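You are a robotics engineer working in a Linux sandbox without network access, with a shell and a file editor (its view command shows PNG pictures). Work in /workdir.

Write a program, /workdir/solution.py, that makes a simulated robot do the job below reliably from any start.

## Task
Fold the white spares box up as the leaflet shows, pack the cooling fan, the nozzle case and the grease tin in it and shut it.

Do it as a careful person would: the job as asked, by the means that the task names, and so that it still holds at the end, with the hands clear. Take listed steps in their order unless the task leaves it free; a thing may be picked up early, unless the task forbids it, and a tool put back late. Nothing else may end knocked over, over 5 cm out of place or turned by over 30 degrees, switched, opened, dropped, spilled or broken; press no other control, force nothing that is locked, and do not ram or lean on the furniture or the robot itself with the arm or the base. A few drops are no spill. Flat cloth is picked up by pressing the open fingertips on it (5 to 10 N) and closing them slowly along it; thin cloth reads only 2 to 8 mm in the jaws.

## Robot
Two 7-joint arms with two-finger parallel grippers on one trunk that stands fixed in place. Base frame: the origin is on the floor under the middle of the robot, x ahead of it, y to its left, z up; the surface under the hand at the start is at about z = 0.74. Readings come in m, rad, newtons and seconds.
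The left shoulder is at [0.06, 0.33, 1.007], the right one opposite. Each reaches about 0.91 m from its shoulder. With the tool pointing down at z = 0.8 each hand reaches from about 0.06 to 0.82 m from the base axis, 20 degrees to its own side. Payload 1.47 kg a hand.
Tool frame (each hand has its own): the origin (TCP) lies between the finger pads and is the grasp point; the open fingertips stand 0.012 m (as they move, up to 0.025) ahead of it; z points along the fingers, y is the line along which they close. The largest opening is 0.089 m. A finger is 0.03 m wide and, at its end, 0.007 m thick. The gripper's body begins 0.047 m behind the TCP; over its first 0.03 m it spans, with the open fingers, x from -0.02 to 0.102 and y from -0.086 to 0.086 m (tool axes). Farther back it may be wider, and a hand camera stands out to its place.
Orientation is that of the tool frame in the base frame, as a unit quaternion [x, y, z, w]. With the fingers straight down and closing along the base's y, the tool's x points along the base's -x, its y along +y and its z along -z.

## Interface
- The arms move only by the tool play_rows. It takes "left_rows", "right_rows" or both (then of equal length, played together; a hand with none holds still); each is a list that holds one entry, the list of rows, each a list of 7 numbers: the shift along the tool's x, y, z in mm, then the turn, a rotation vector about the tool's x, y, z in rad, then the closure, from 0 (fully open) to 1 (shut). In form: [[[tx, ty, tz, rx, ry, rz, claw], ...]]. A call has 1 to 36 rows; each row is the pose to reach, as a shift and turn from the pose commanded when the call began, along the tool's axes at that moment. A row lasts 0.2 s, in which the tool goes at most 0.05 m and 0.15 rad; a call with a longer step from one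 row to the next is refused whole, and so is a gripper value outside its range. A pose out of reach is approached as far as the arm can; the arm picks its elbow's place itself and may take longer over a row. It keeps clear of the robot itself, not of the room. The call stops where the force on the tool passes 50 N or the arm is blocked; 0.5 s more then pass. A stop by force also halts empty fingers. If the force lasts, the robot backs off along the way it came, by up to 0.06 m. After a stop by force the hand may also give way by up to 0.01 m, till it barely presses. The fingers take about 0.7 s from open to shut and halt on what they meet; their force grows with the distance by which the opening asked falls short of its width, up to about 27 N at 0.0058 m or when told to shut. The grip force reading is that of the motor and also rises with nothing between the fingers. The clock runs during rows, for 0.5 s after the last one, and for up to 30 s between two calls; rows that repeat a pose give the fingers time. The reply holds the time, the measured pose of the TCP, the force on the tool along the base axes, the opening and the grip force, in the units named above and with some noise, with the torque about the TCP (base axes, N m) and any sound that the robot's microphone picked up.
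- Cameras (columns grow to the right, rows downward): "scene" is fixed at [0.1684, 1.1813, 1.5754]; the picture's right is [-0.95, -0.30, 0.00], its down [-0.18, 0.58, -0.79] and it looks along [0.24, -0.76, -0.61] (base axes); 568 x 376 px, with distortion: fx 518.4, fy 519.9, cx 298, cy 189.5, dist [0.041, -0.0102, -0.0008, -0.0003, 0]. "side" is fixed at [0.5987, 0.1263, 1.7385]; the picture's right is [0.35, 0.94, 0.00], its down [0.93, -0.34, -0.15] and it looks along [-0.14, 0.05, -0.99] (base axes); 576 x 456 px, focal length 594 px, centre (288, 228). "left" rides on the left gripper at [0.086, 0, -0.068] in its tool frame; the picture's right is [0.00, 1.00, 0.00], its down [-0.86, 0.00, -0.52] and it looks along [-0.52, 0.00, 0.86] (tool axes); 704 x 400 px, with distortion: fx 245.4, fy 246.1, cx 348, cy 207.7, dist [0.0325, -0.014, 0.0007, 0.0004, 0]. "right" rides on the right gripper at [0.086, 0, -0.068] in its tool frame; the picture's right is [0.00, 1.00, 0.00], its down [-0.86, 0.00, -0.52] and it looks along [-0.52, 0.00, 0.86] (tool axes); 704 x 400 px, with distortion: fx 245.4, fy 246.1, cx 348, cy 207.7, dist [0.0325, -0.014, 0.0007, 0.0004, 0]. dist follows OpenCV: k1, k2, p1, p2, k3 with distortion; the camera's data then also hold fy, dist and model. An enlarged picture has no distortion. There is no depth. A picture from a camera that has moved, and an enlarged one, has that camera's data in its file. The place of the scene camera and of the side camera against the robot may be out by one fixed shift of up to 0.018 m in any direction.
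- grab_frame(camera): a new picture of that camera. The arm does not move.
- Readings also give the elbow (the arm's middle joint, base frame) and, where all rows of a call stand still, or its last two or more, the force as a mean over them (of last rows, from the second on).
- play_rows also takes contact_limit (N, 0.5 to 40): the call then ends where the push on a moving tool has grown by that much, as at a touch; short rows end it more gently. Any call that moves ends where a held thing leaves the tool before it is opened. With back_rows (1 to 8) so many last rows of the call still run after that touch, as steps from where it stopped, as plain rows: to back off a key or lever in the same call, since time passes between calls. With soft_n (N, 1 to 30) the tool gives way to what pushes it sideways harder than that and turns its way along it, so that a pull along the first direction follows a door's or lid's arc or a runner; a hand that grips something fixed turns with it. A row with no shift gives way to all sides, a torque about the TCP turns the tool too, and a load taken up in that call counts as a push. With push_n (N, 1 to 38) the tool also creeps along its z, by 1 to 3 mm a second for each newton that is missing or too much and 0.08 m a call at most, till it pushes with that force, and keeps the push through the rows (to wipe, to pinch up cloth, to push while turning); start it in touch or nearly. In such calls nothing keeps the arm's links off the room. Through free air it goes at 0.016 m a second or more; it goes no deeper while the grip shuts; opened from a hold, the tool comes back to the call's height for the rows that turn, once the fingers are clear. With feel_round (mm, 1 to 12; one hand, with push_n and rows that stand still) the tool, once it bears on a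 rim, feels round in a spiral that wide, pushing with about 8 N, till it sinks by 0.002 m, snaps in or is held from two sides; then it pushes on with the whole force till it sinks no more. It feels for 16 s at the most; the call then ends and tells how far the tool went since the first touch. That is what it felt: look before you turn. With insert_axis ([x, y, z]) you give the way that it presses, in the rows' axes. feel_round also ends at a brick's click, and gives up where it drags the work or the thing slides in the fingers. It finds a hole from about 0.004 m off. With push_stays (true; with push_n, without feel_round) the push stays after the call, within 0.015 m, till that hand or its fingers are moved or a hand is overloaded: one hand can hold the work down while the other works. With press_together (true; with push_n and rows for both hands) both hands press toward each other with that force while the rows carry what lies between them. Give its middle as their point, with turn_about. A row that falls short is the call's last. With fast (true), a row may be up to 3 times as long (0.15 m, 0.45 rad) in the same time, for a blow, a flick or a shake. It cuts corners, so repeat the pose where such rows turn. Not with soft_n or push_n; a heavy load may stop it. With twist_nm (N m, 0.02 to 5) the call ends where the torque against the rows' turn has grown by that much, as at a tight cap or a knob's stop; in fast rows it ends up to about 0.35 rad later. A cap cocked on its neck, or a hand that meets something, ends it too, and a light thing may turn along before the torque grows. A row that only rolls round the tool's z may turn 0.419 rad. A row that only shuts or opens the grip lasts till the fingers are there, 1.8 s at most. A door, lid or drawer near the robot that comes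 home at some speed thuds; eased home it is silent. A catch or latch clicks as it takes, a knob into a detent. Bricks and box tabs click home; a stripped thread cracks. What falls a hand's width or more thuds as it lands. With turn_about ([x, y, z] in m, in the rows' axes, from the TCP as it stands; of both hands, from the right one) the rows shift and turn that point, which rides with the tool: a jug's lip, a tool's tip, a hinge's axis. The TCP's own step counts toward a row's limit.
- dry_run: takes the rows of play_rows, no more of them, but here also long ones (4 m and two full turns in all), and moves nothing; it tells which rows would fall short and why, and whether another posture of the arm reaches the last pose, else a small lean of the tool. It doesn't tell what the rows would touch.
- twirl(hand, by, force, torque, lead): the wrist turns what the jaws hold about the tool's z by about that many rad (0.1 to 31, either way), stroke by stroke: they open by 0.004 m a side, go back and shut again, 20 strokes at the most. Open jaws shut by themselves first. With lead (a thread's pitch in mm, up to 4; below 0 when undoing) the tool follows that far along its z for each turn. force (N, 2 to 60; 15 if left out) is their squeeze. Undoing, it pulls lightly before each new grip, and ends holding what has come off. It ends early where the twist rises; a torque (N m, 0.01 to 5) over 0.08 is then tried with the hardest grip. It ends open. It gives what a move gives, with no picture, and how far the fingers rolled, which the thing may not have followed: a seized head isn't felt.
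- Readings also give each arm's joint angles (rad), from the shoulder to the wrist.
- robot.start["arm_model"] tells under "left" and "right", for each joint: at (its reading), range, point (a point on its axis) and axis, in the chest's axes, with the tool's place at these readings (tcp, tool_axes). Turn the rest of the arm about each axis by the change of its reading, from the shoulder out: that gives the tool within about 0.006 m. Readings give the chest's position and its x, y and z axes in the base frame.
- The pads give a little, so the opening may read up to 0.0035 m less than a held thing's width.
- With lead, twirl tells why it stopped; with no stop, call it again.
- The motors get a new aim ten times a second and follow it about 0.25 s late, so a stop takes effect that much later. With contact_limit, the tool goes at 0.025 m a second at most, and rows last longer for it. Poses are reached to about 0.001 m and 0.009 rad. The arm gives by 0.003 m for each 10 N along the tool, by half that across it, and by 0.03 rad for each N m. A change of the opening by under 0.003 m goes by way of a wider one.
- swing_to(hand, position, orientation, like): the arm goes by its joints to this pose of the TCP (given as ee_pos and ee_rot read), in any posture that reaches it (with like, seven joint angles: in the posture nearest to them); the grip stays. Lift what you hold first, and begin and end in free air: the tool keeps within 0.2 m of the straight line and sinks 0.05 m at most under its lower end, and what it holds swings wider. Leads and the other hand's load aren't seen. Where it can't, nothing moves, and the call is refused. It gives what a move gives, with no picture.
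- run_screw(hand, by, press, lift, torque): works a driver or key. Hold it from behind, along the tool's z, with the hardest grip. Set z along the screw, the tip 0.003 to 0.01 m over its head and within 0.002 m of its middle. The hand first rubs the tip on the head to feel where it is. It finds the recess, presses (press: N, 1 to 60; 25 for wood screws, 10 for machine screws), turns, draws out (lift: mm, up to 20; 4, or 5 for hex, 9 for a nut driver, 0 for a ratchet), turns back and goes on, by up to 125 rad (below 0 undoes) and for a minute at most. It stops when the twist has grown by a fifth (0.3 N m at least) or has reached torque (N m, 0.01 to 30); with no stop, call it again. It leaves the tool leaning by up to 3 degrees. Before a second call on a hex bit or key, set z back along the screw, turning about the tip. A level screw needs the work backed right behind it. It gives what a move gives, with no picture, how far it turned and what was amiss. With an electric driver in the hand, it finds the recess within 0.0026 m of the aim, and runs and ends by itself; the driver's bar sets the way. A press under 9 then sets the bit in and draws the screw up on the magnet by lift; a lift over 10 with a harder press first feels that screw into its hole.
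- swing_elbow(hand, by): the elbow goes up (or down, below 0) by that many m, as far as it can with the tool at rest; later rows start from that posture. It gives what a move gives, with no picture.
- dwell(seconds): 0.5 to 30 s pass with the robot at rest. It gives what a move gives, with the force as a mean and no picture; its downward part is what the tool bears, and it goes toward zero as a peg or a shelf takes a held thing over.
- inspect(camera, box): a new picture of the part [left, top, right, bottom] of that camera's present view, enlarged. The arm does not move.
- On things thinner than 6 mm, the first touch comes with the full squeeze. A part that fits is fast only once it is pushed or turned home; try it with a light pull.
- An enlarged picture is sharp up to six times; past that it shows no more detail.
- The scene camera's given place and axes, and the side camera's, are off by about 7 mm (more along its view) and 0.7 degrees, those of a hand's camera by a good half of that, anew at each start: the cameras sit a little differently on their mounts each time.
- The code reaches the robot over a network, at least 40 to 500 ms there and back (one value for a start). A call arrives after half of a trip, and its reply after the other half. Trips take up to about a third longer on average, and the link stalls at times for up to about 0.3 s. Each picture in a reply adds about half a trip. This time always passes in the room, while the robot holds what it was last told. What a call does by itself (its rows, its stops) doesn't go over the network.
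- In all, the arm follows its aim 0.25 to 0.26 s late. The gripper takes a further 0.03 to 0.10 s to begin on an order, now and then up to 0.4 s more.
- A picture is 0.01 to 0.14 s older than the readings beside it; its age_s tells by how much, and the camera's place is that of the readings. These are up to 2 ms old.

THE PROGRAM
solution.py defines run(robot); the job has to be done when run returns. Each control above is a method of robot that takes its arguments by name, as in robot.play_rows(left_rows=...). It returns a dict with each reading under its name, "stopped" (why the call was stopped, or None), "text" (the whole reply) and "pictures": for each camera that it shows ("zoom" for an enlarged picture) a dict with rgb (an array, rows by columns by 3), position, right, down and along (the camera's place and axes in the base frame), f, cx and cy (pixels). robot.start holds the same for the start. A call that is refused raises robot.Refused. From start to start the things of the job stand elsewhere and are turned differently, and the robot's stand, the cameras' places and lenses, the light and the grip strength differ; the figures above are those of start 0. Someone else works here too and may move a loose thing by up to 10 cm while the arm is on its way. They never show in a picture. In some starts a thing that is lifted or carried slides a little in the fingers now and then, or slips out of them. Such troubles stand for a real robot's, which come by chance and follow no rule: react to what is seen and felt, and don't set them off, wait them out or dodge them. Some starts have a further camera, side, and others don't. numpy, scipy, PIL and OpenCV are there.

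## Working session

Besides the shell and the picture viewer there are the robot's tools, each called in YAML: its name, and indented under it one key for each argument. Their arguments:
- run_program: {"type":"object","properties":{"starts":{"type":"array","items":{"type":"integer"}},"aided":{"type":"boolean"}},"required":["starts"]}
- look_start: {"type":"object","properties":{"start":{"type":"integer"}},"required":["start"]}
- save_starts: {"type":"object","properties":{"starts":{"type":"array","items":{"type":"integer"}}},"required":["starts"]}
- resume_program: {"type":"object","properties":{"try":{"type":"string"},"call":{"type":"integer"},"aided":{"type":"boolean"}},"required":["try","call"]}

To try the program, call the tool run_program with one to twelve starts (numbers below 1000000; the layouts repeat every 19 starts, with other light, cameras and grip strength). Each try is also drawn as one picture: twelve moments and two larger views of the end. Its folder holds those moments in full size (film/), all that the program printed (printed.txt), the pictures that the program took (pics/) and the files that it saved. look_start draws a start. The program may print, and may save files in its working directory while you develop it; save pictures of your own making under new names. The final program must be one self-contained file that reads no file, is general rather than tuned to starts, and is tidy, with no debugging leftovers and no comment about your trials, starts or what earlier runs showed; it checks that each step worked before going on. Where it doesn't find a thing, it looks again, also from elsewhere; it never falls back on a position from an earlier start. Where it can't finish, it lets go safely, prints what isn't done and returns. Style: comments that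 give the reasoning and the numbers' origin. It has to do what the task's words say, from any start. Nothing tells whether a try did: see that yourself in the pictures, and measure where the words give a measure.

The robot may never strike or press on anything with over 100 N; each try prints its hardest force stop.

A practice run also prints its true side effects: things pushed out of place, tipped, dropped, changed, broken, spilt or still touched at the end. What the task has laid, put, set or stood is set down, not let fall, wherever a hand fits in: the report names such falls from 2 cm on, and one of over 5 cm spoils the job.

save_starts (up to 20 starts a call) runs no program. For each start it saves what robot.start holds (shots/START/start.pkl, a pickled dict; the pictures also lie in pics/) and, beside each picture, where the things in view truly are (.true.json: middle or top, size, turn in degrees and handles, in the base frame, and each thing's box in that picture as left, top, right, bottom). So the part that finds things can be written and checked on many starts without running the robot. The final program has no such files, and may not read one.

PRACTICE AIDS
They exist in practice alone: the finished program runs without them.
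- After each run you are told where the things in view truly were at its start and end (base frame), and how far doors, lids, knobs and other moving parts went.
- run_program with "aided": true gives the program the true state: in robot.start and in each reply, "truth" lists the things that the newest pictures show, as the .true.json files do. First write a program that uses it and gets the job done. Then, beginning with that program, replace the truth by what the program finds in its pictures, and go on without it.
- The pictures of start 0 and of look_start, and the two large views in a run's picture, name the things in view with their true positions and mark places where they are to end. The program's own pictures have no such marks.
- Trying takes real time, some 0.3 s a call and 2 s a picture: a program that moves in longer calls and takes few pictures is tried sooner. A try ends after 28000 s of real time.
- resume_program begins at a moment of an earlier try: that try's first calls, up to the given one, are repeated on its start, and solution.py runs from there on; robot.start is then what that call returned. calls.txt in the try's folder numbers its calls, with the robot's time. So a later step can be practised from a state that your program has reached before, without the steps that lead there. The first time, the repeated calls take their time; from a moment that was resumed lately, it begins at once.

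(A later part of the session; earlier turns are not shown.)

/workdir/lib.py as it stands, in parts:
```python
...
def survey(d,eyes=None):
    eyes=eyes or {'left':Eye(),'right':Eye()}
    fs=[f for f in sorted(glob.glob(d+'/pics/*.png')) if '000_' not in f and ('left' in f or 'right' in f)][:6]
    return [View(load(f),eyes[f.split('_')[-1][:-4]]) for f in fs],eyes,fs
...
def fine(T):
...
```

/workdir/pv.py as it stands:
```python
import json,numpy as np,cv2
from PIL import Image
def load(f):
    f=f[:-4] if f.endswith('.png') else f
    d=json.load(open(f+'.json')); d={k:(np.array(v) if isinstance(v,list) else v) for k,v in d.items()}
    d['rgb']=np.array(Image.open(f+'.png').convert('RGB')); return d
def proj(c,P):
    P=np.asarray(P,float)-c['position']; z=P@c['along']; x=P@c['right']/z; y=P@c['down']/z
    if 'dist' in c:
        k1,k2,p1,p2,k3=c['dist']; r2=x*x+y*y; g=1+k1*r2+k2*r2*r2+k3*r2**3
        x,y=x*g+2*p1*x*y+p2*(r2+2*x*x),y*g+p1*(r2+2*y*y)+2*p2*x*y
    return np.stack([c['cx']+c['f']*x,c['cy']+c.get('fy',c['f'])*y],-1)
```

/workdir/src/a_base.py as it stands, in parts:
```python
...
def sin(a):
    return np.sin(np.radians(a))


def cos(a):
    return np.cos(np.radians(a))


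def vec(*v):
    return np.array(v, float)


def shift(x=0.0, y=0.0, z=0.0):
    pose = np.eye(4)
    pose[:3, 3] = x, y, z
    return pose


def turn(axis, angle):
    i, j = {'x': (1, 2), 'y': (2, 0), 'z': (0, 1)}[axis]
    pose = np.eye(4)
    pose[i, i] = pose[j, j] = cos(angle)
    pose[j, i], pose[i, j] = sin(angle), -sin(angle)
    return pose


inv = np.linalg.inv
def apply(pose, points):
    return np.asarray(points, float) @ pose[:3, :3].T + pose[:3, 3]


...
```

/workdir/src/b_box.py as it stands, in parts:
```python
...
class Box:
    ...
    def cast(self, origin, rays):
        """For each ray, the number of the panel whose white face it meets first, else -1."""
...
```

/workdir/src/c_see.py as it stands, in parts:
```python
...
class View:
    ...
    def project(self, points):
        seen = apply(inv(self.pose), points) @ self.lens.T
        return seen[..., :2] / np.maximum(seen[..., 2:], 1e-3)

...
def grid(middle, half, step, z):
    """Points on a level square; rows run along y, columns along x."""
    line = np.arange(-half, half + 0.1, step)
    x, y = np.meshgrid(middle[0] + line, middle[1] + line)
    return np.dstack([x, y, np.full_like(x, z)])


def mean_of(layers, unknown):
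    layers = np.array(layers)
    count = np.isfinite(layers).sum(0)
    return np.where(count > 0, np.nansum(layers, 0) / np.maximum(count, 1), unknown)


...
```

View /workdir/v/a.png

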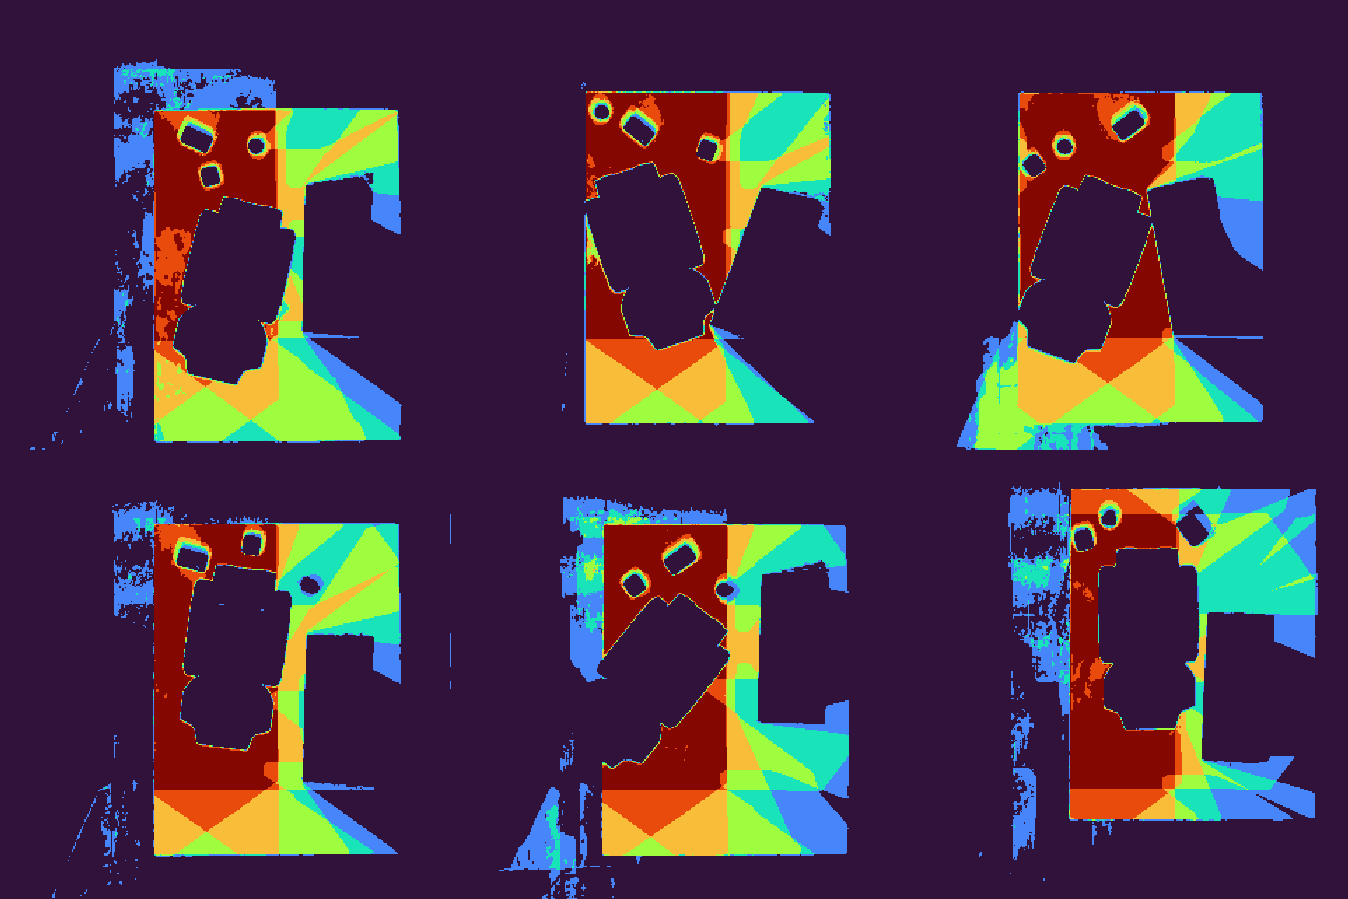

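```bash
cd /workdir; cat > src/d_table.py <<'E'


# ---------------------------------------------------------------------------------------------
# The table, the leaflet and the three spares
# ---------------------------------------------------------------------------------------------
SPARE_HEIGHT = 20.0
SPARES = {'nozzle case': (78, 46), 'cooling fan': (50, 50), 'grease tin': (45, 45)}


def strongest_step(points, values, angles):
    """The straight line across which a map rises most: a frame on it, its x along the rise."""
    slope = np.dstack(np.gradient(cv2.GaussianBlur(np.float32(values), (0, 0), 1))[::-1])
    steep = np.linalg.norm(slope, axis=2) > 0.02
    found = []
    for angle in angles:
        way = vec(cos(angle), sin(angle))
        rise, edges = np.histogram(points[steep][:, :2] @ way, np.arange(-1500, 1500), weights=slope[steep] @ way)
        rise = gaussian_filter1d(rise, 4)
        found.append((rise.max(), angle, edges[rise.argmax()] + 0.5))
    _, angle, offset = max(found)
    return turn('z', angle) @ shift(offset, 0, TABLE)


class Room:
    """The table's near edge and its two ends, and the leaflet's foot, from views of the flat blank."""

    def __init__(self, views, box):
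        points = grid((500, 150), 680, 4, TABLE)
        votes = np.zeros(points.shape[:2])
        for view in views:
            blue, green, bright = (view.at(view.project(points), channel) for channel in range(3))
            votes += (abs(blue) < 0.16) & (abs(green) < 0.05) & (bright > -0.6)
        blank = box.cast(vec(*box.place[:2], 1e5), points.reshape(-1, 3) - (*box.place[:2], 1e5)) >= 0
        votes[cv2.dilate(np.uint8(blank.reshape(votes.shape)), np.ones((3, 3))) > 0] = len(views)
        votes = cv2.morphologyEx(votes, cv2.MORPH_CLOSE, np.ones((5, 5)))
        near = strongest_step(points, votes, np.arange(-40, 40, 0.5))
        heading = np.degrees(np.arctan2(near[1, 0], near[0, 0]))
        self.edges = [near] + [strongest_step(points, votes * (apply(inv(near), points)[..., 0] < 300), [heading + a])
                               for a in (90, -90)]
        hidden = (votes == 0) & (self.on_table(points) > 15)
        self.leaflet = strongest_step(points, hidden & (apply(inv(near), points)[..., 0] < 640), heading + np.arange(-40, 40, 0.5))
        depth, along = apply(inv(self.leaflet), points[hidden])[:, :2].T
        self.leaflet_ends = np.percentile(along[abs(depth - 16) < 10], (1, 99))

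    def on_table(self, points):
        """How far inside the table's edges the points are."""
        return np.min([apply(inv(edge), points)[..., 0] for edge in self.edges], 0)

    def off_leaflet(self, points):
        """How far the points are from the leaflet, a tent 265 high whose face leans back 1 in 2."""
        depth, along, height = np.moveaxis(apply(inv(self.leaflet), points), -1, 0)
        return np.max([(height / 2 - depth) * 0.89, height - 265,
                       self.leaflet_ends[0] - along, along - self.leaflet_ends[1]], 0)


def find_spares(views, box, middle, half, room=None):
    """The spares near `middle`, each as (x, y, direction of its length). A point belongs to a
    spare's footprint if the views show something odd both there and at the spare's height over it."""
    step = 1.5
    low = grid(middle, half, step, TABLE + 1)
    layers, tints = [], []
    for view in views:
        odd = True
        for points in (low, low + (0, 0, SPARE_HEIGHT - 2)):
            pixels = view.project(points)
            blue, green, bright = (view.at(pixels, channel) for channel in range(3))
            orange, azure = green < 0.3 * blue - 0.1, blue > 0.75
            black = (bright < -0.9) & (blue > -0.05) & ~orange & ~azure
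            odd = odd & (orange | azure | black | (blue < -0.5))
        seen = np.isfinite(blue) & (pixels[..., 1] < view.lens[1, 2] + 0.17 * view.lens[1, 1])  # above the fingers
        layers.append(np.where(seen, odd, np.nan))
        tints.append(np.where(seen, [orange, black, azure], np.nan))
    mask = mean_of(layers, 0) > 0.45
    if room:
        mask &= (room.on_table(low) > 0) & (room.off_leaflet(low) > 0)
    mask = cv2.morphologyEx(np.uint8(mask), cv2.MORPH_CLOSE, np.ones((5, 5)))
    tints, found = mean_of(tints, 0), {}
    for contour in cv2.findContours(mask, cv2.RETR_EXTERNAL, cv2.CHAIN_APPROX_NONE)[0]:
        blob = cv2.drawContours(np.zeros_like(mask), [contour], -1, 1, -1)
        blob = cv2.morphologyEx(blob, cv2.MORPH_OPEN, cv2.getStructuringElement(cv2.MORPH_ELLIPSE, (9, 9))) > 0
        if blob.sum() * step ** 2 < 900:
            continue
        name = list(SPARES)[tints[:, blob].mean(1).argmax()]
        centre, size, angle = cv2.minAreaRect(np.float32(low[blob][:, :2]))
        error = np.abs(np.sort(size)[::-1] + step - SPARES[name]).max()
        if error < min(9, found.get(name, [np.inf])[0]):
            found[name] = error, vec(*centre, angle + 90 * (size[1] > size[0]))
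    return {name: place for name, (_, place) in found.items()}
E
cat > t6.py <<'E'
from lib import *
import pickle
for s in range(6):
    d=f'runs/045_start{s}'
    V,eyes,fs=survey(d); T=json.load(open(d+'/truth.json')); E=list(eyes.values())
    box=Box(fine(T)); fit(box,V,list(PANELS),eyes=E); t0=time.time()
    R=Room(V,box); t1=time.time()
    print(s,[(round(float(np.degrees(np.arctan2(e[1,0],e[0,0]))),1),round(e[:2,3]@e[:2,0])) for e in R.edges+[R.leaflet]],R.leaflet_ends,np.diff(R.leaflet_ends),'%.1f'%(t1-t0))
    def show(F):
        return ' '.join('%s %s'%(n[0],np.r_[F[n][:2]-np.array(T[n]['centre'][:2])*1000,((F[n][2]-T[n]['yaw']+45)%90-45)*(n[0]!='g')]) if n in F else n[0]+' --' for n in SPARES)
    print('  all',show(find_spares(V,box,(500,-50),380,R)),'%.1f'%(time.time()-t1))
    for v in V[3:]: print('     ',show(find_spares([v],box,(500,-50),380,R)))
E
python t6.py
```

```text
0 [(0.0, 298), (90.0, -178), (-90.0, -768), (1.0, 728)] [ 26.1 437.2] [411.1] 1.8
  all n [-0.   1.1  0.6] c [0.5 0.1 1. ] g [ 1.8 -1.7  0. ] 1.5
      n [0.1 0.8 0.6] c [ 1.  -1.  -1.7] g --
      n [-0.8  1.1  0.6] c [ 0.4  2.7 -3.4] g [ 1.8 -1.  -0. ]
      n [-0.   0.3  0.6] c [-0.6 -0.2 -3.4] g [ 0.2 -1.   0. ]
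1 [(0.0, 246), (90.0, -230), (-90.0, -716), (20.5, 715)] [-222.   192.1] [414.] 1.4
  all n [-0.7 -0.4 -0.3] c [ 0.2 -0.5 -0.4] g [-2.  -3.2 -0. ] 1.1
      n [-0.7 -0.9 -0. ] c -- g [-0.5 -3.2 -0. ]
      n [-1.5 -0.4 -0.3] c [ 1.7 -1.2 -1. ] g [-2.  -1.8 -0. ]
      n [-0.3 -1.2 -0.3] c [-1.  -0.8  0.8] g [-3.5 -3.2 -0. ]
2 [(0.0, 200), (90.0, -228), (-90.0, -718), (-10.5, 548)] [-61.1 574. ] [635.1] 1.8
  all n [ 0.7  0.1 -0.9] c [-0.4 -1.2 -0.9] g [-0.5 -0.8 -0. ] 1.9
      n [ 0.3  1.2 -0.5] c [-0.4 -0.9 -0. ] g [ 1.   0.8 -0. ]
      n -- c [ 0.2 -0.4 -0. ] g [-0.5  0.  -0. ]
      n [-0.2  1.   0.5] c -- g [ 0.2  0.8 -0. ]
3 [(0.0, 298), (90.0, -280), (-90.0, -666), (1.5, 734)] [-137.5  430.7] [568.2] 1.5
  all n [-0.3 -0.7  0.5] c [ 1.3 -2.   0.5] g -- 1.3
      n [-0.4 -0.8  0.3] c -- g --
      n [ 0.2 -0.7  0.3] c [ 1.6 -2.4  0.5] g --
      n [-0.2 -1.2  0.3] c [ 0.7 -2.1  0.5] g --
4 [(0.5, 298), (90.5, -282), (-89.5, -664), (1.5, 744)] [-150.1  262.3] [412.4] 1.7
  all n [-0.4 -0.   0.6] c [-1.3 -0.9 -0.9] g [ 0.2  0.8 -0. ] 1.1
      n [-0.  -0.5  0.5] c [-0.4 -1.5 -0. ] g --
      n -- c [-1.8 -0.8 -0. ] g [ 1.8  0.8 -0. ]
      n [-0.5  0.2  0.3] c [-2.8  0.7  4.7] g --
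5 [(0.0, 346), (90.0, -380), (-90.0, -564), (2.5, 738)] [-55.3 357.7] [412.9] 1.4
  all n [-1.2 -0.2  0.7] c [-0.5 -3.5  1. ] g [ 1.3 -4.8 -0. ] 1.1
      n -- c [ 1.8 -2.4  1. ] g [ 2.9 -3.7 -0. ]
      n [ 0.6 -0.5  0.7] c [-0.5 -1.8  1. ] g [-0.2 -1.8  0. ]
      n -- c [-2.2 -3.5  0.1] g [-1. -4.  0.]
```

```bash
cd /workdir; cat > t7.py <<'E'
from lib import *
rows=[]
for s,idx in ((5,(3,4,5)),(1,(3,4,5)),(4,(3,4,5))):
    d=f'runs/045_start{s}'
    V,eyes,fs=survey(d); T=json.load(open(d+'/truth.json')); row=[]
    for i in idx:
        c=load(fs[i]); im=cv2.undistort(c['rgb'],V[i].lens,c['dist'])
        for n in SPARES:
            u=V[i].project(np.array(T[n]['centre'])*1000); row.append(cv2.resize(cv2.getRectSubPix(im,(60,60),tuple(map(float,u))),None,fx=2.7,fy=2.7,interpolation=cv2.INTER_CUBIC))
    rows.append(np.hstack(row))
cv2.imwrite('v/a.png',np.vstack(rows)[...,::-1])
E
python t7.py
```

```text
(no output)
```

View /workdir/v/a.png

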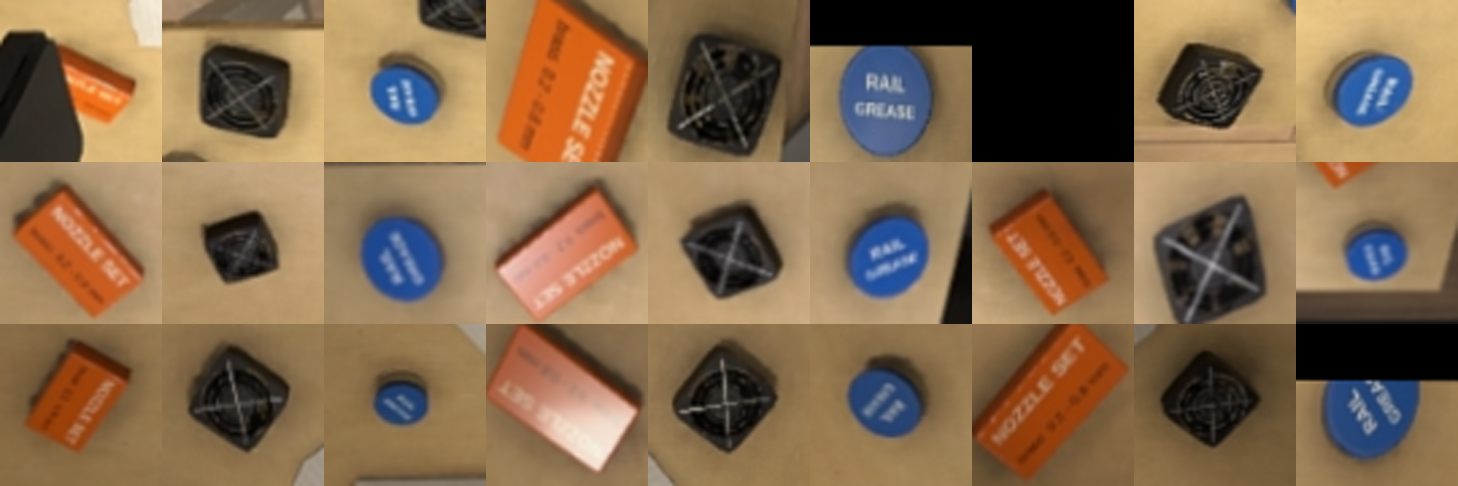

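```bash
cd /workdir; for r in 034 039 040 044; do echo "== $r"; sed -n '/^def run/,$p' runs/${r}_start11/solution.py; cut -c1-210 runs/${r}_start11/printed.txt | head -60; done
```

```text
== 034
def run(robot):
    g=Dev(robot); g.see(); box=g.box()
    hold(g.right,box,0,-55,8); R=g.right
    R.go(shift(0,35,0)@R.aim,loaded=True,speed=20,rest=2,push=vec(0,0,-6),push_stays=True)
    R.go(R.aim,loaded=True,rest=5,push=vec(0,0,-32),push_stays=True); brace_(R,32,box[:3,0]*4)
    fold_panel(g,g.left,shift(-91.5,25,0),49.5,1,'left side',158,30)
    brace_(R,32,-box[:3,0]*4)
    fold_panel(g,g.left,shift(91.5,25,0)@turn('z',180),49.5,-1,'right side',158,30)
    for sx in(1,-1): fold_ear(g,g.left,sx,1)
    unhold(R)
    hold(g.left,g.box(),0,35,30,brace=-box[:3,1]*3)
    R.swing(g.box()@put((110,-120,110),facing(-90),tip()))
    for sx in(1,-1):
        fold_ear(g,R,sx,-1,168,20); nudge(g,R,sx,-45)
    g.angles('ears'); print()
    roll_over(g,R)
   brace [-1.1 -1.5  0. ] [-1.  -0.9  7. ]
   brace [-10.8  -8.8   0. ] [ 2.5  2.8 33.9]
   brace [-1.5  2.7  0. ] [ 3.2  0.2 32.8]
edge [-48.6   0.3] [-4.3  6.1] 0.0 | lift [-47.9   4.3] [-10.3  -0.6] 4.8 | roll [-48.2   7. ] [-9.9 -0.5] 6.8 | up [-33.9  35.4] [-7.6  0.9] 46.0 | 
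held t=70 {'ls': 150, 'lbe': -42, 'lfe': -42} [425, 35, 741] 0.0 0 [-4.8  1.5  7.6]
off t=74 {'ls': 90, 'lbe': -22, 'lfe': -22} [425, 35, 741] 0.0 0    brace [8.3 0.3 0. ] [-3.6 -2.5 31. ]
   brace [ 0.4 -2.4  0. ] [-3.1  1.7 32.3]
edge [-48.4   0.4] [-9.7  1.8] 0.1 | lift [-47.7   5.4] [-7.8 -0.6] 5.8 | roll [-47.6   7.3] [-8.5 -1.6] 6.5 | up [-34.8  35.6] [-7.4  1.8] 43.5 | 
held t=127 {'rs': 147, 'rbe': -28, 'ls': 90, 'lbe': -22, 'rfe': -28, 'lfe': -22} [423, 35, 741] 1.0 0 [-5.3 -1.3  9. ]
off t=131 {'rs': 88, 'rbe': -14, 'ls': 90, 'lbe': -22, 'rfe': -14, 'lfe': -22} [423, 35, 741] 1.0 0 ear t=141 {'rs': 87, 'rbe': 136, 'ls': 90, 'lbe': -22, 'rfe': -14, 'lfe': -22} [423, 35, 741] 1.0 0 [-1.3  1.1
ear t=154 {'rs': 85, 'rbe': 75, 'ls': 87, 'lbe': 144, 'rfe': -14, 'lfe': -22} [423, 35, 741] 1.0 0 [ 0.3 -0.2  1.3]
   brace [-10.    8.1   0. ] [ 2.1 -3.4 30.1]
   brace [ 2.  -0.4  0. ] [-1.1 -2.9 30.1]
ear t=203 {'rs': 81, 'rbe': 75, 'ls': 86, 'lbe': 79, 'rfe': 164, 'lfe': -22} [423, 31, 741] 0.0 0 [ 0.6 -0.7  1.4]
nudge t=211 {'rs': 92, 'rbe': 75, 'ls': 86, 'lbe': 79, 'rfe': 98, 'lfe': -22} [422, 31, 741] 0.0 0 [ 8.7  1.4 -3.4]
ear t=244 {'rs': 88, 'rbe': 75, 'ls': 82, 'lbe': 79, 'rfe': 98, 'lfe': 162} [422, 32, 741] 0.0 0 [ 0.6 -0.3  0.2]
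nudge t=252 {'rs': 88, 'rbe': 75, 'ls': 92, 'lbe': 79, 'rfe': 98, 'lfe': 97} [422, 32, 741] 0.0 0 [-5.9  0.9 -0.6]
ears t=254 {'rs': 88, 'rbe': 75, 'ls': 90, 'lbe': 79, 'rfe': 98, 'lfe': 97} [423, 32, 741] 0.0 0 
edge [-106.2    0.5] [-3.9  8. ] 0.1 | lift [-102.3    6.4] [-4.9  0.4] 2.0 | roll [-102.9    8.2] [-8.2  0.5] 2.5 | up [-82.2  60.9] [-4.5  2. ] 24.2 | 
A [55.1 81.9] F [-2.1  3.2] w44.9 g 0.8 [91, 37, 13, 100, 100, 90, 88] phi 51
off [ 22.  117.6] F [ 0.2 -0.2] w44.5 g 0.0 [47, 16, 1, 97, 98, 90, 88] phi -26
behind [-83.5  60. ] F [ 0.2 -0.2] w0.2 g 22.4 [47, 16, 1, 97, 98, 90, 88] phi -26
S0 [-15.3  79.2] F [-1.2 -0.6] w0.2 g 22.7 [79, 19, 2, 97, 98, 90, 88] phi 10
S 30 [17.2 86.6] F [-1.   0.3] w0.2 g 22.4 [91, 26, 5, 97, 98, 90, 88] phi 32
S 60 [34.5 73.5] F [-3.   2.5] w0.2 g 22.4 [91, 48, 12, 98, 98, 90, 88] phi 61
S 80 [41.6 60.8] F [-2.   2.2] w0.2 g 22.0 [91, 66, 12, 98, 98, 90, 88] phi 79
S 100 [43.4 50.7] F [-1.7  2.9] w0.2 g 22.9 [91, 81, 12, 98, 98, 90, 88] phi 94
S 115 [43.6 43.3] F [-1.3  3.5] w0.2 g 22.6 [91, 92, 12, 97, 97, 91, 91] phi 105
S 130 [42.  37.4] F [2.4 4.7] w0.2 g 22.7 [91, 97, 15, 95, 96, 92, 92] phi 113
held [41.7 36.9] F [1.9 4.4] w0.2 g 22.2 [90, 98, 15, 95, 95, 92, 92] phi 113
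off [  2.1 112.3] F [-0.3  0.5] w0.2 g 22.6 [52, 57, 1, 94, 93, 90, 88] phi 20
ready [ 4.5 50.8] F [-0.2 -0.7] w88.9 g 0.0 [52, 57, 1, 94, 93, 90, 88] phi 20
wall [37.9 50.9] F [-3.5  1.4] w88.9 g 0.4 [84, 57, 1, 94, 93, 90, 88] phi 52
L 55 [14.4 46.6] F [-9.5 -2.3] w60.8 g 24.6 [68, 82, 5, 95, 94, 90, 88] phi 65
L 80 [17.8 39.8] F [-11.1   8.8] w58.6 g 15.1 [71, 89, 6, 95, 94, 90, 88] phi 76
L 100 [16.4 34.3] F [-11.5   9.1] w53.7 g 16.3 [68, 93, 16, 100, 97, 90, 90] phi 87
L 120 [17.4 31.3] F [-4.5 11.8] w51.1 g 25.9 [72, 72, 45, 103, 100, 92, 92] phi 99
L 140 [17.9 28.9] F [1. 9.] w48.1 g 22.9 [76, 44, 76, 103, 100, 92, 91] phi 106
L 155 [17.8 27.3] F [7.2 6.7] w46.0 g 24.9 [78, 34, 87, 103, 100, 92, 91] phi 109
L 170 [17.  27.7] F [10.4  4.9] w45.6 g 22.5 [80, 20, 100, 102, 99, 92, 91] phi 110
L 180 [15.4 28.4] F [12.9  3.3] w46.2 g 23.8 [81, 18, 104, 102, 100, 92, 91] phi 113
shut [15.  28.3] F [12.2  2.6] w46.2 g 24.1 [81, 18, 104, 102, 100, 92, 91] phi 113
open [15.  28.3] F [-0.9  1. ] w46.3 g 15.3 [81, 20, 101, 102, 99, 92, 91] phi 112
  STOP stopped in row 3 (left hand): the force on the tool passed its limit at 55 N (the readings are from after the 
up [ 8.1 67.2] F [ 0.3 -0.1] w48.7 g 22.0 [62, 36, 71, 89, 88, 90, 88] phi 79
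== 039
def run(robot):
    g=Dev(robot); g.see()
    tuck_in(g,g.right); seat(g,g.right)
    unhold(g.left); g.angles(); g.pic('right'); g.pic('left')
behind [-73.1  79.9] F [-0.1 -1.2] w48.0 g 0.0 [47, 16, 1, 97, 98, 91, 88] phi -26
B0 [-12.2  81.8] F [-0.4 -0.7] w48.0 g 0.1 [76, 21, 3, 97, 98, 91, 88] phi 10
L [41.9 52.7] F [-5.9  7.1] w50.0 g 3.3 [91, 80, 12, 101, 101, 91, 88] phi 93
L [28.7 19.5] F [-5.3  7.7] w30.0 g 5.0 [91, 98, 47, 93, 93, 92, 92] phi 146
D [32.4 14.4] F [-2.  6.] w33.8 g 3.1 [91, 98, 47, 93, 93, 92, 92] phi 146
D [35.1  7. ] F [-1.  2.] w36.4 g 3.4 [89, 96, 48, 92, 92, 91, 91] phi 143
D [37.   4.3] F [-1.1  3.1] w39.1 g 4.2 [88, 95, 46, 90, 90, 91, 90] phi 139
C [29.3  4. ] F [-2.1  0.8] w31.1 g 6.4 [89, 96, 56, 90, 90, 91, 90] phi 151
C [24.2  4.2] F [-1.1 -1.1] w26.1 g 11.6 [89, 96, 63, 90, 90, 91, 90] phi 158
C [19.4  4.4] F [-0.5 -1.2] w21.2 g 12.9 [89, 82, 84, 90, 90, 91, 89] phi 165
C [13.6  4.2] F [-0.9 -0.5] w15.2 g 13.0 [89, 72, 101, 90, 90, 91, 89] phi 172
C [7.4 4.1] F [-4.3  0.9] w9.2 g 27.3 [90, 71, 109, 90, 90, 91, 89] phi 180
open [15.3  4.8] F [0.6 0.4] w25.0 g 0.0 [90, 78, 102, 90, 90, 91, 89] phi 180
  TEXT heard: click, click
seat 8 t=306 {'lbe': 78, 'rbe': 75, 'iw': 98, 'ls': 91, 'rs': 89, 'wt': 81, 'fw': 90, 'rfe': 90, 'lfe': 90} [423, 32, 741] 0.0 0 [-4.2 -0.5  8.8] [ 1.   0.3 51.7]
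['clock: 306.5', "right joints allow a turn about the tool's z of: [2.443, -4.363]", 'heard: click, click']
seat 16 t=309 {'lbe': 78, 'rbe': 75, 'iw': 97, 'ls': 91, 'rs': 89, 'wt': 82, 'fw': 90, 'rfe': 91, 'lfe': 90} [423, 32, 741] 0.0 0 [-6.6 -3.5 15.9] [ 1.1  0.7 51.4]
['clock: 308.7', "right joints allow a turn about the tool's z of: [2.443, -4.363]"]
seat 25 t=311 {'lbe': 78, 'rbe': 75, 'iw': 91, 'ls': 91, 'rs': 89, 'wt': 88, 'fw': 91, 'rfe': 91, 'lfe': 91} [423, 32, 741] 0.0 0 [-7.4 -5.  24.5] [ 1.   0.9 50.9]
['clock: 310.8', "right joints allow a turn about the tool's z of: [2.443, -4.363]"]
off t=313 {'lbe': 78, 'rbe': 75, 'iw': 90, 'ls': 91, 'rs': 89, 'wt': 89, 'fw': 89, 'rfe': 90, 'lfe': 90} [423, 32, 741] 0.0 0  t=316 {'lbe': 78, 'rbe': 75, 'iw': 90, 'ls': 91, 'rs': 89, 'wt': 89, 'fw': 89, 'rfe
== 040
def run(robot):
    g=Dev(robot); g.see(); L,R=g.left,g.right
    L.go(g.box()@put((0,330,200),facing(90),tip()))
    hold(R,g.box(),0,170,30,brace=g.box()[:3,0]*3)
    fold_panel(g,L,shift(-88,240,0),41,1,'left lid wing',168,15)
    brace_(R,30,-g.box()[:3,0]*3)
    fold_panel(g,L,shift(88,240,0)@turn('z',180),41,-1,'right lid wing',168,15)
    brace_(R,30,-g.box()[:3,1]*3)
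    fold_panel(g,L,shift(0,284,0)@turn('z',-90),41,1,'lid flap',135,0)
    g.pic('left')
   brace [-10.3 -10.2   0. ] [ 2.8  3.8 30.6]
   brace [-0.2  3.8  0. ] [ 2.3 -1.2 30.5]
edge [-40.3   0.5] [-9.5 12.3] 0.1 | lift [-39.6   7.1] [-6.9 -1.9] 9.7 | roll [-40.    8.7] [-9.7 -1.2] 9.2 | up [-28.6  31.2] [-9.   4.2] 45.2 | 
held t=362 {'wt': 89, 'fw': 89, 'iw': 90, 'rfe': 90, 'lfe': 90, 'rs': 89, 'ls': 91, 'lbe': 78, 'rbe': 75, 'llw': 160} [420, 39, 742] 0.0 0 [-1.3  1.5  3.2]
off t=366 {'wt': 89, 'fw': 89, 'iw': 90, 'rfe': 90, 'lfe': 90, 'rs': 89, 'ls': 91, 'lbe': 78, 'rbe': 75, 'llw': 96} [420, 39, 742] 0.0 0    brace [4.7 0.8 0. ] [-0.7 -0.9 29.8]
   brace [ 2.3 -0.9  0. ] [-0.6 -1.6 29.8]
edge [-40.6   0.7] [-10.1   1.5] 0.3 | lift [-40.1   5.8] [-8.7 -1.3] 7.4 | roll [-40.2   8.2] [-8.5 -1.6] 8.5 | up [-29.4  30.4] [-8.8  1.2] 43.7 | 
held t=404 {'wt': 89, 'fw': 89, 'iw': 90, 'rfe': 90, 'lfe': 90, 'rs': 89, 'ls': 91, 'lbe': 78, 'rbe': 75, 'rlw': 168, 'llw': 96} [421, 39, 742] 0.0 0 [-0.8  0.3  2.7]
off t=408 {'wt': 89, 'fw': 89, 'iw': 90, 'rfe': 90, 'lfe': 90, 'rs': 89, 'ls': 91, 'lbe': 78, 'rbe': 75, 'rlw': 101, 'llw': 96} [421, 39, 742] 0.0 0    brace [-2.7  2.5  0. ] [-2.7 -2.2 29.1]
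   brace [-2.7  0.8  0. ] [ 0.1 -3.6 31.1]
edge [-40.6   0.5] [-6.3  7.2] 0.0 | lift [-39.6   7.3] [-7.6 -1.3] 9.9 | roll [-41.1   9.3] [-9.9 -0.2] 9.5 | up [-27.9  31.5] [-6.6  1.9] 48.8 | 
held t=430 {'wt': 89, 'fw': 89, 'iw': 90, 'rfe': 90, 'lfe': 90, 'rs': 89, 'ls': 91, 'lbe': 78, 'rbe': 75, 'lf': 130, 'rlw': 101, 'llw': 96} [421, 39, 742] 0.0 0 [-2.8 -0.4  3.2]
off t=434 {'wt': 89, 'fw': 89, 'iw': 90, 'rfe': 90, 'lfe': 90, 'rs': 89, 'ls': 91, 'lbe': 78, 'rbe': 75, 'lf': 66, 'rlw': 101, 'llw': 96} [421, 39, 742] 0.0 0 
== 044
def run(robot):
    g=Dev(robot); g.see(); L,R=g.left,g.right
    R.go(shift(z=35)@R.pose,speed=50); R.go(shift(0,-120,110)@R.pose)
    hold(R,g.box(),0,-30,20)
    for sx in (1,-1): fold_ear(g,L,sx,1,166,12,45)
    L.go(g.box()@put((0,290,120),facing(90),tip()))
    R.go(shift(z=70)@R.pose,speed=50)
    back_up(g); g.see(); pack(g); close_lid(g)
   brace [-4.5 -1.2  0. ] [ 1.8  2.1 20.7]
   brace [1.8 2.1 0. ] [ 0.3 -0.5 19.1]
ear t=471 {'rbe': 165, 'lbe': 78, 'rlw': 101, 'llw': 97, 'lf': 66, 'rs': 90, 'ls': 91, 'wt': 95, 'fw': 90} [417, 36, 741] 1.0 0 [-0.3  0.9  0.3]
ear t=496 {'rbe': 99, 'lbe': 165, 'rlw': 101, 'llw': 97, 'lf': 66, 'rs': 90, 'ls': 91, 'wt': 95, 'fw': 90} [417, 36, 741] 1.0 0 [0.8 0.3 0. ]
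   brace [-7.5 -5.5  0. ] [ 0.1  0.6 26.6]
up L [192.6 175.4] [ 1.1 -0.2] R [24.6  2.9] [ 1.4 26. ] [46, 11, 59, 98] [0. 1.] 0
free L [231.1 166.6] [-1.   0.2] R [24.5  2.9] [ 1.5 24.1] [15, -1, 65, 98] [0. 1.] 0
under L [254.6  29. ] [2.8 1.1] R [24.3  2.9] [ 0.6 25.4] [18, 2, 87, 98] [0. 1.] 0
upright L [ 50.6 180.6] [1.1 0.5] R [24.2  2.9] [ 0.8 24.2] [91, 14, 66, 98] [0. 1.] 0
back L [229.1 104.6] [-0.5 -0.6] R [23.9  2.9] [ 0.7 24.8] [43, 0, 66, 98] [-1.  1.] 0
nozzle case 45.900000000000006 [-1.  -1.3 -0.6]
[-39.6   0.2   7.9] [-0.1 -0.5  0.1]
cooling fan 50.5 [ 0.4 -0.2 -0.1]
[ 40.1 -28.6   8.1] [-0.7 -0.3  0.3]
grease tin 45.0 [-0.4  0.8 -1. ]
[39.1 33.7  7.9] [ 1.  -0.5 -0.4]
upright L [ 50.7 178.5] [1.  0.4] R [-84.4  43.1] [-0.7  0.3] [91, 14, 66, 98] [ 0. -1.] 1
slid L [ 55.8 132.6] [0.3 0.9] R [-84.1  43.3] [-0.9  0.2] [91, 18, 66, 98] [ 0. -1.] 0
40 L [ 17.3 108.7] [1.7 0.5] R [-84.3  43.3] [-0.5  0.9] [91, 48, 66, 98] [ 0. -1.] 0
24 L [ 5.2 90.2] [0.7 0.7] R [-83.9  43.3] [-0.7  0.1] [91, 62, 66, 98] [ 0. -1.] 0
touch L [ 5.1 89.6] [0.1 0.8] R [-79.4  96.2] [-0.5 -0.3] [91, 63, 73, 98] [ 0. -1.] 0
100 L [ 5.4 89.6] [0.8 0.6] R [-66.8  86.3] [-1.2  1. ] [88, 66, 96, 98] [0. 0.] 0
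118 L [ 5.3 89.5] [1.7 0.7] R [-58.1  84.1] [-2.4  1.1] [88, 66, 111, 98] [0. 0.] 0
down L [ 5.2 89.8] [1.2 1.2] R [-60.8  70.7] [-0.9 -0.6] [88, 66, 106, 98] [0. 0.] 0
down L [ 5.1 89.8] [0.5 1.4] R [-63.5  59.2] [-0.6  0.2] [89, 66, 95, 98] [0. 0.] 0
B down L [ 4.  66.1] [2.4 5.2] R [-64.1  58.8] [-1.6  0.6] [87, 82, 107, 94] [0. 1.] 0
R out L [ 3.8 65.2] [0.8 1.1] R [-99.5 104.9] [ 0.3 -0.1] [87, 83, 92, 94] [0. 1.] 0
L off L [ 24.4 145.2] [-1.4  0.4] R [-99.3 104.7] [ 0.5 -0.4] [87, 83, 92, 94] [0. 1.] 0
R down L [ 24.4 145. ] [-0.3 -0.6] R [-38.7  57.4] [0.6 0.9] [87, 90, 89, 94] [0. 1.] 0
R press L [ 24.4 145.1] [0.  0.4] R [-38.9  45.7] [-1.7  4.6] [88, 95, 85, 94] [0. 1.] 0
held L [ 24.4 145.1] [0.5 0.1] R [-38.4  45.7] [-0.2  5.9] [88, 95, 85, 94] [0. 1.] 0
R off L [ 24.4 145. ] [ 0.4 -0.4] R [-38.6 103.1] [ 0.3 -1. ] [88, 95, 85, 90] [0. 1.] 0
rest L [ 24.4 145.1] [0.4 0.2] R [-38.6 102.6] [-0.5 -0.2] [88, 95, 85, 90] [0. 1.] 0
```

```bash
cd /workdir; python - <<'E'
import pickle,numpy as np
for s in range(19):
    d=pickle.load(open(f'shots/{s}/start.pkl','rb')); m=d['arm_model']['left']; p=np.array(m['point'])
    print(s,d['chest position'],d['chest axes'][0],p[0],np.round([np.linalg.norm(p[3]-p[1]),np.linalg.norm(p[4]-p[3])],4),d['left_ee_pos'],d['left_ee_rot'],np.round(d['left_joint angles'],1)[[0,2,6]],np.round(d['right_joint angles'],1)[[0,2,6]])
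E
tail -5 runs/044_start11/calls.txt | cut -c1-200; python -c "
import pickle;print(pickle.load(open('/workdir/shots/0/start.pkl','rb'))['text'][:1500])"
```

```text
0 [0.0, 0.0002, 1.0073] [1.0, 0.0004, 0.0] [0.06 0.33 0.  ] [0.2976 0.3512] [0.4022, 0.2969, 1.0442] [0.0, 1.0, 0.0, 0.0] [ 0.5 -0.3 -2.9] [ 0.4  0.1 -2.7]
1 [0.0, 0.0, 1.0069] [1.0, 0.0004, 0.0] [0.06 0.33 0.  ] [0.2976 0.3511] [0.4389, 0.1467, 1.0255] [0.0, 1.0, 0.0, 0.0] [ 0.7 -0.2 -2.7] [ 1.5 -0.9 -2.5]
2 [0.0001, -0.0001, 1.0071] [1.0, 0.0004, 0.0] [0.06 0.33 0.  ] [0.2976 0.3511] [0.4611, 0.2696, 0.9974] [-0.001, 1.0, 0.0, 0.001] [ 1.5 -1.1 -2.5] [ 1.5 -0.9 -2.5]
3 [0.0, 0.0001, 1.007] [1.0, 0.0004, 0.0] [0.06 0.33 0.  ] [0.2977 0.3512] [0.5224, 0.1721, 0.9826] [0.0, 1.0, 0.0, 0.0] [ 0.2  0.2 -2.8] [-1.3  1.7 -2.7]
4 [-0.0, -0.0001, 1.007] [1.0, 0.0004, 0.0] [0.06 0.33 0.  ] [0.2977 0.3512] [0.4425, 0.1359, 0.984] [0.0, 1.0, 0.0, 0.0] [ 0.7 -0.2 -2.6] [ 1.5 -0.9 -2.4]
5 [-0.0, -0.0001, 1.007] [1.0, 0.0, 0.0] [0.06 0.33 0.  ] [0.2977 0.3512] [0.4543, 0.0886, 1.034] [0.0, 1.0, 0.0, 0.0] [ 0.5  0.  -2.6] [-1.6  1.3  2.7]
6 [0.0001, 0.0, 1.007] [1.0, 0.0, 0.0] [0.06 0.33 0.  ] [0.2977 0.3511] [0.3835, 0.2591, 1.08] [0.0, 1.0, 0.0, 0.0] [ 1.1 -0.6 -2.5] [ 0.7 -0.2 -2.6]
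7 [-0.0001, 0.0002, 1.0068] [1.0, 0.0004, 0.0] [0.06 0.33 0.  ] [0.2977 0.3512] [0.3775, 0.1043, 1.0774] [0.0, 1.0, 0.0, 0.0] [ 0.8 -0.1 -2.5] [ 2.  -1.5 -2.6]
8 [0.0001, -0.0, 1.0071] [1.0, 0.0004, 0.0] [0.06 0.33 0.  ] [0.2977 0.3512] [0.4625, 0.0118, 0.9995] [0.0, 1.0, 0.0, 0.0] [ 0.4  0.3 -2.4] [-1.1  0.8  2.7]
9 [0.0001, -0.0001, 1.0071] [1.0, 0.0004, 0.0] [0.06 0.33 0.  ] [0.2976 0.3511] [0.467, 0.2593, 1.0225] [-0.001, 1.0, 0.0, 0.0] [ 1.5 -1.1 -2.5] [-0.9  1.5 -2.5]
10 [0.0, -0.0, 1.0071] [1.0, 0.0, 0.0] [0.06 0.33 0.  ] [0.2977 0.3512] [0.4864, 0.3263, 1.0525] [0.0, 1.0, 0.0, 0.0] [ 1.2 -1.  -2.8] [ 1.  -0.5 -2.6]
11 [0.0001, 0.0002, 1.007] [1.0, 0.0, 0.0] [0.06 0.33 0.  ] [0.2976 0.3512] [0.459, 0.0593, 0.9943] [0.0, 1.0, 0.0, 0.0] [ 0.5  0.1 -2.5] [-1.4  1.1  2.6]
12 [0.0001, -0.0001, 1.007] [1.0, 0.0004, 0.0] [0.06 0.33 0.  ] [0.2976 0.3511] [0.4045, 0.2249, 1.0716] [0.0, 1.0, 0.0, 0.0] [ 0.6 -0.3 -2.7] [ 1.5 -0.9 -2.4]
13 [0.0003, 0.0001, 1.0071] [1.0, 0.0, 0.0] [0.06 0.33 0.  ] [0.2977 0.3512] [0.4707, 0.3103, 0.9857] [0.0, 1.0, 0.0, 0.0] [ 1.2 -1.  -2.8] [ 0.4  0.2 -2.5]
14 [0.0001, -0.0, 1.0069] [1.0, 0.0004, 0.0] [0.06 0.33 0.  ] [0.2977 0.3511] [0.4896, 0.2132, 0.9873] [0.0, 1.0, 0.0, 0.0] [ 1.8 -1.3 -2.4] [ 1.5 -0.9 -2.4]
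15 [-0.0001, 0.0002, 1.0071] [1.0, 0.0004, 0.0] [0.06 0.33 0.  ] [0.2976 0.3511] [0.5816, 0.2655, 0.9769] [-0.001, 1.0, 0.0, 0.0] [ 2.1 -1.7 -2.6] [ 1.4 -0.9 -2.4]
16 [0.0, -0.0, 1.0069] [1.0, 0.0004, 0.0] [0.06 0.33 0.  ] [0.2976 0.3512] [0.4013, 0.2302, 1.0687] [0.0, 1.0, 0.0, 0.0] [ 0.6 -0.3 -2.7] [ 0.6 -0.1 -2.6]
17 [0.0001, 0.0002, 1.007] [1.0, 0.0004, 0.0] [0.06 0.33 0.  ] [0.2977 0.3512] [0.3887, 0.0474, 1.0673] [0.0, 1.0, -0.001, 0.001] [ 0.6  0.1 -2.4] [ 1.3 -0.8 -2.4]
18 [0.0001, -0.0, 1.0071] [1.0, 0.0004, 0.0] [0.06 0.33 0.  ] [0.2976 0.3512] [0.6019, 0.2148, 0.9721] [-0.001, 1.0, 0.0, 0.0] [-0.5  0.8 -2.7] [ 1.4 -0.9 -2.4]
217 678.4 s dwell
218 681.2 s play_rows
219 691.9 s dwell
220 692.2 s grab_frame
221 692.6 s grab_frame
clock: 0.0
left_ee_pos: [0.4022, 0.2969, 1.0442]
left_ee_rot: [0.0, 1.0, 0.0, 0.0]
left_ft_force: [-0.1, -0.3, -0.8]
left_moment: [0.02, -0.01, 0.01]
left_grip_width: 0.0888
left_grip_force: 0.1
left_joint angles: [0.513, -0.492, -0.332, 2.257, -0.159, 1.358, -2.889]
left_elbow: [-0.0139, 0.3908, 1.2881]
right_ee_pos: [0.4834, -0.1267, 1.0566]
right_ee_rot: [0.0, 1.0, 0.0, 0.001]
right_ft_force: [0.1, 0.0, 1.3]
right_moment: [-0.01, 0.03, 0.04]
right_grip_width: 0.0889
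right_grip_force: 0.1
right_joint angles: [0.374, -0.037, 0.073, 1.824, 0.002, 1.351, -2.697]
right_elbow: [0.101, -0.3087, 1.3015]
chest position: [0.0, 0.0002, 1.0073]
chest axes: [[1.0, 0.0004, 0.0], [-0.0004, 1.0, 0.0], [0.0, 0.0, 1.0]]
```

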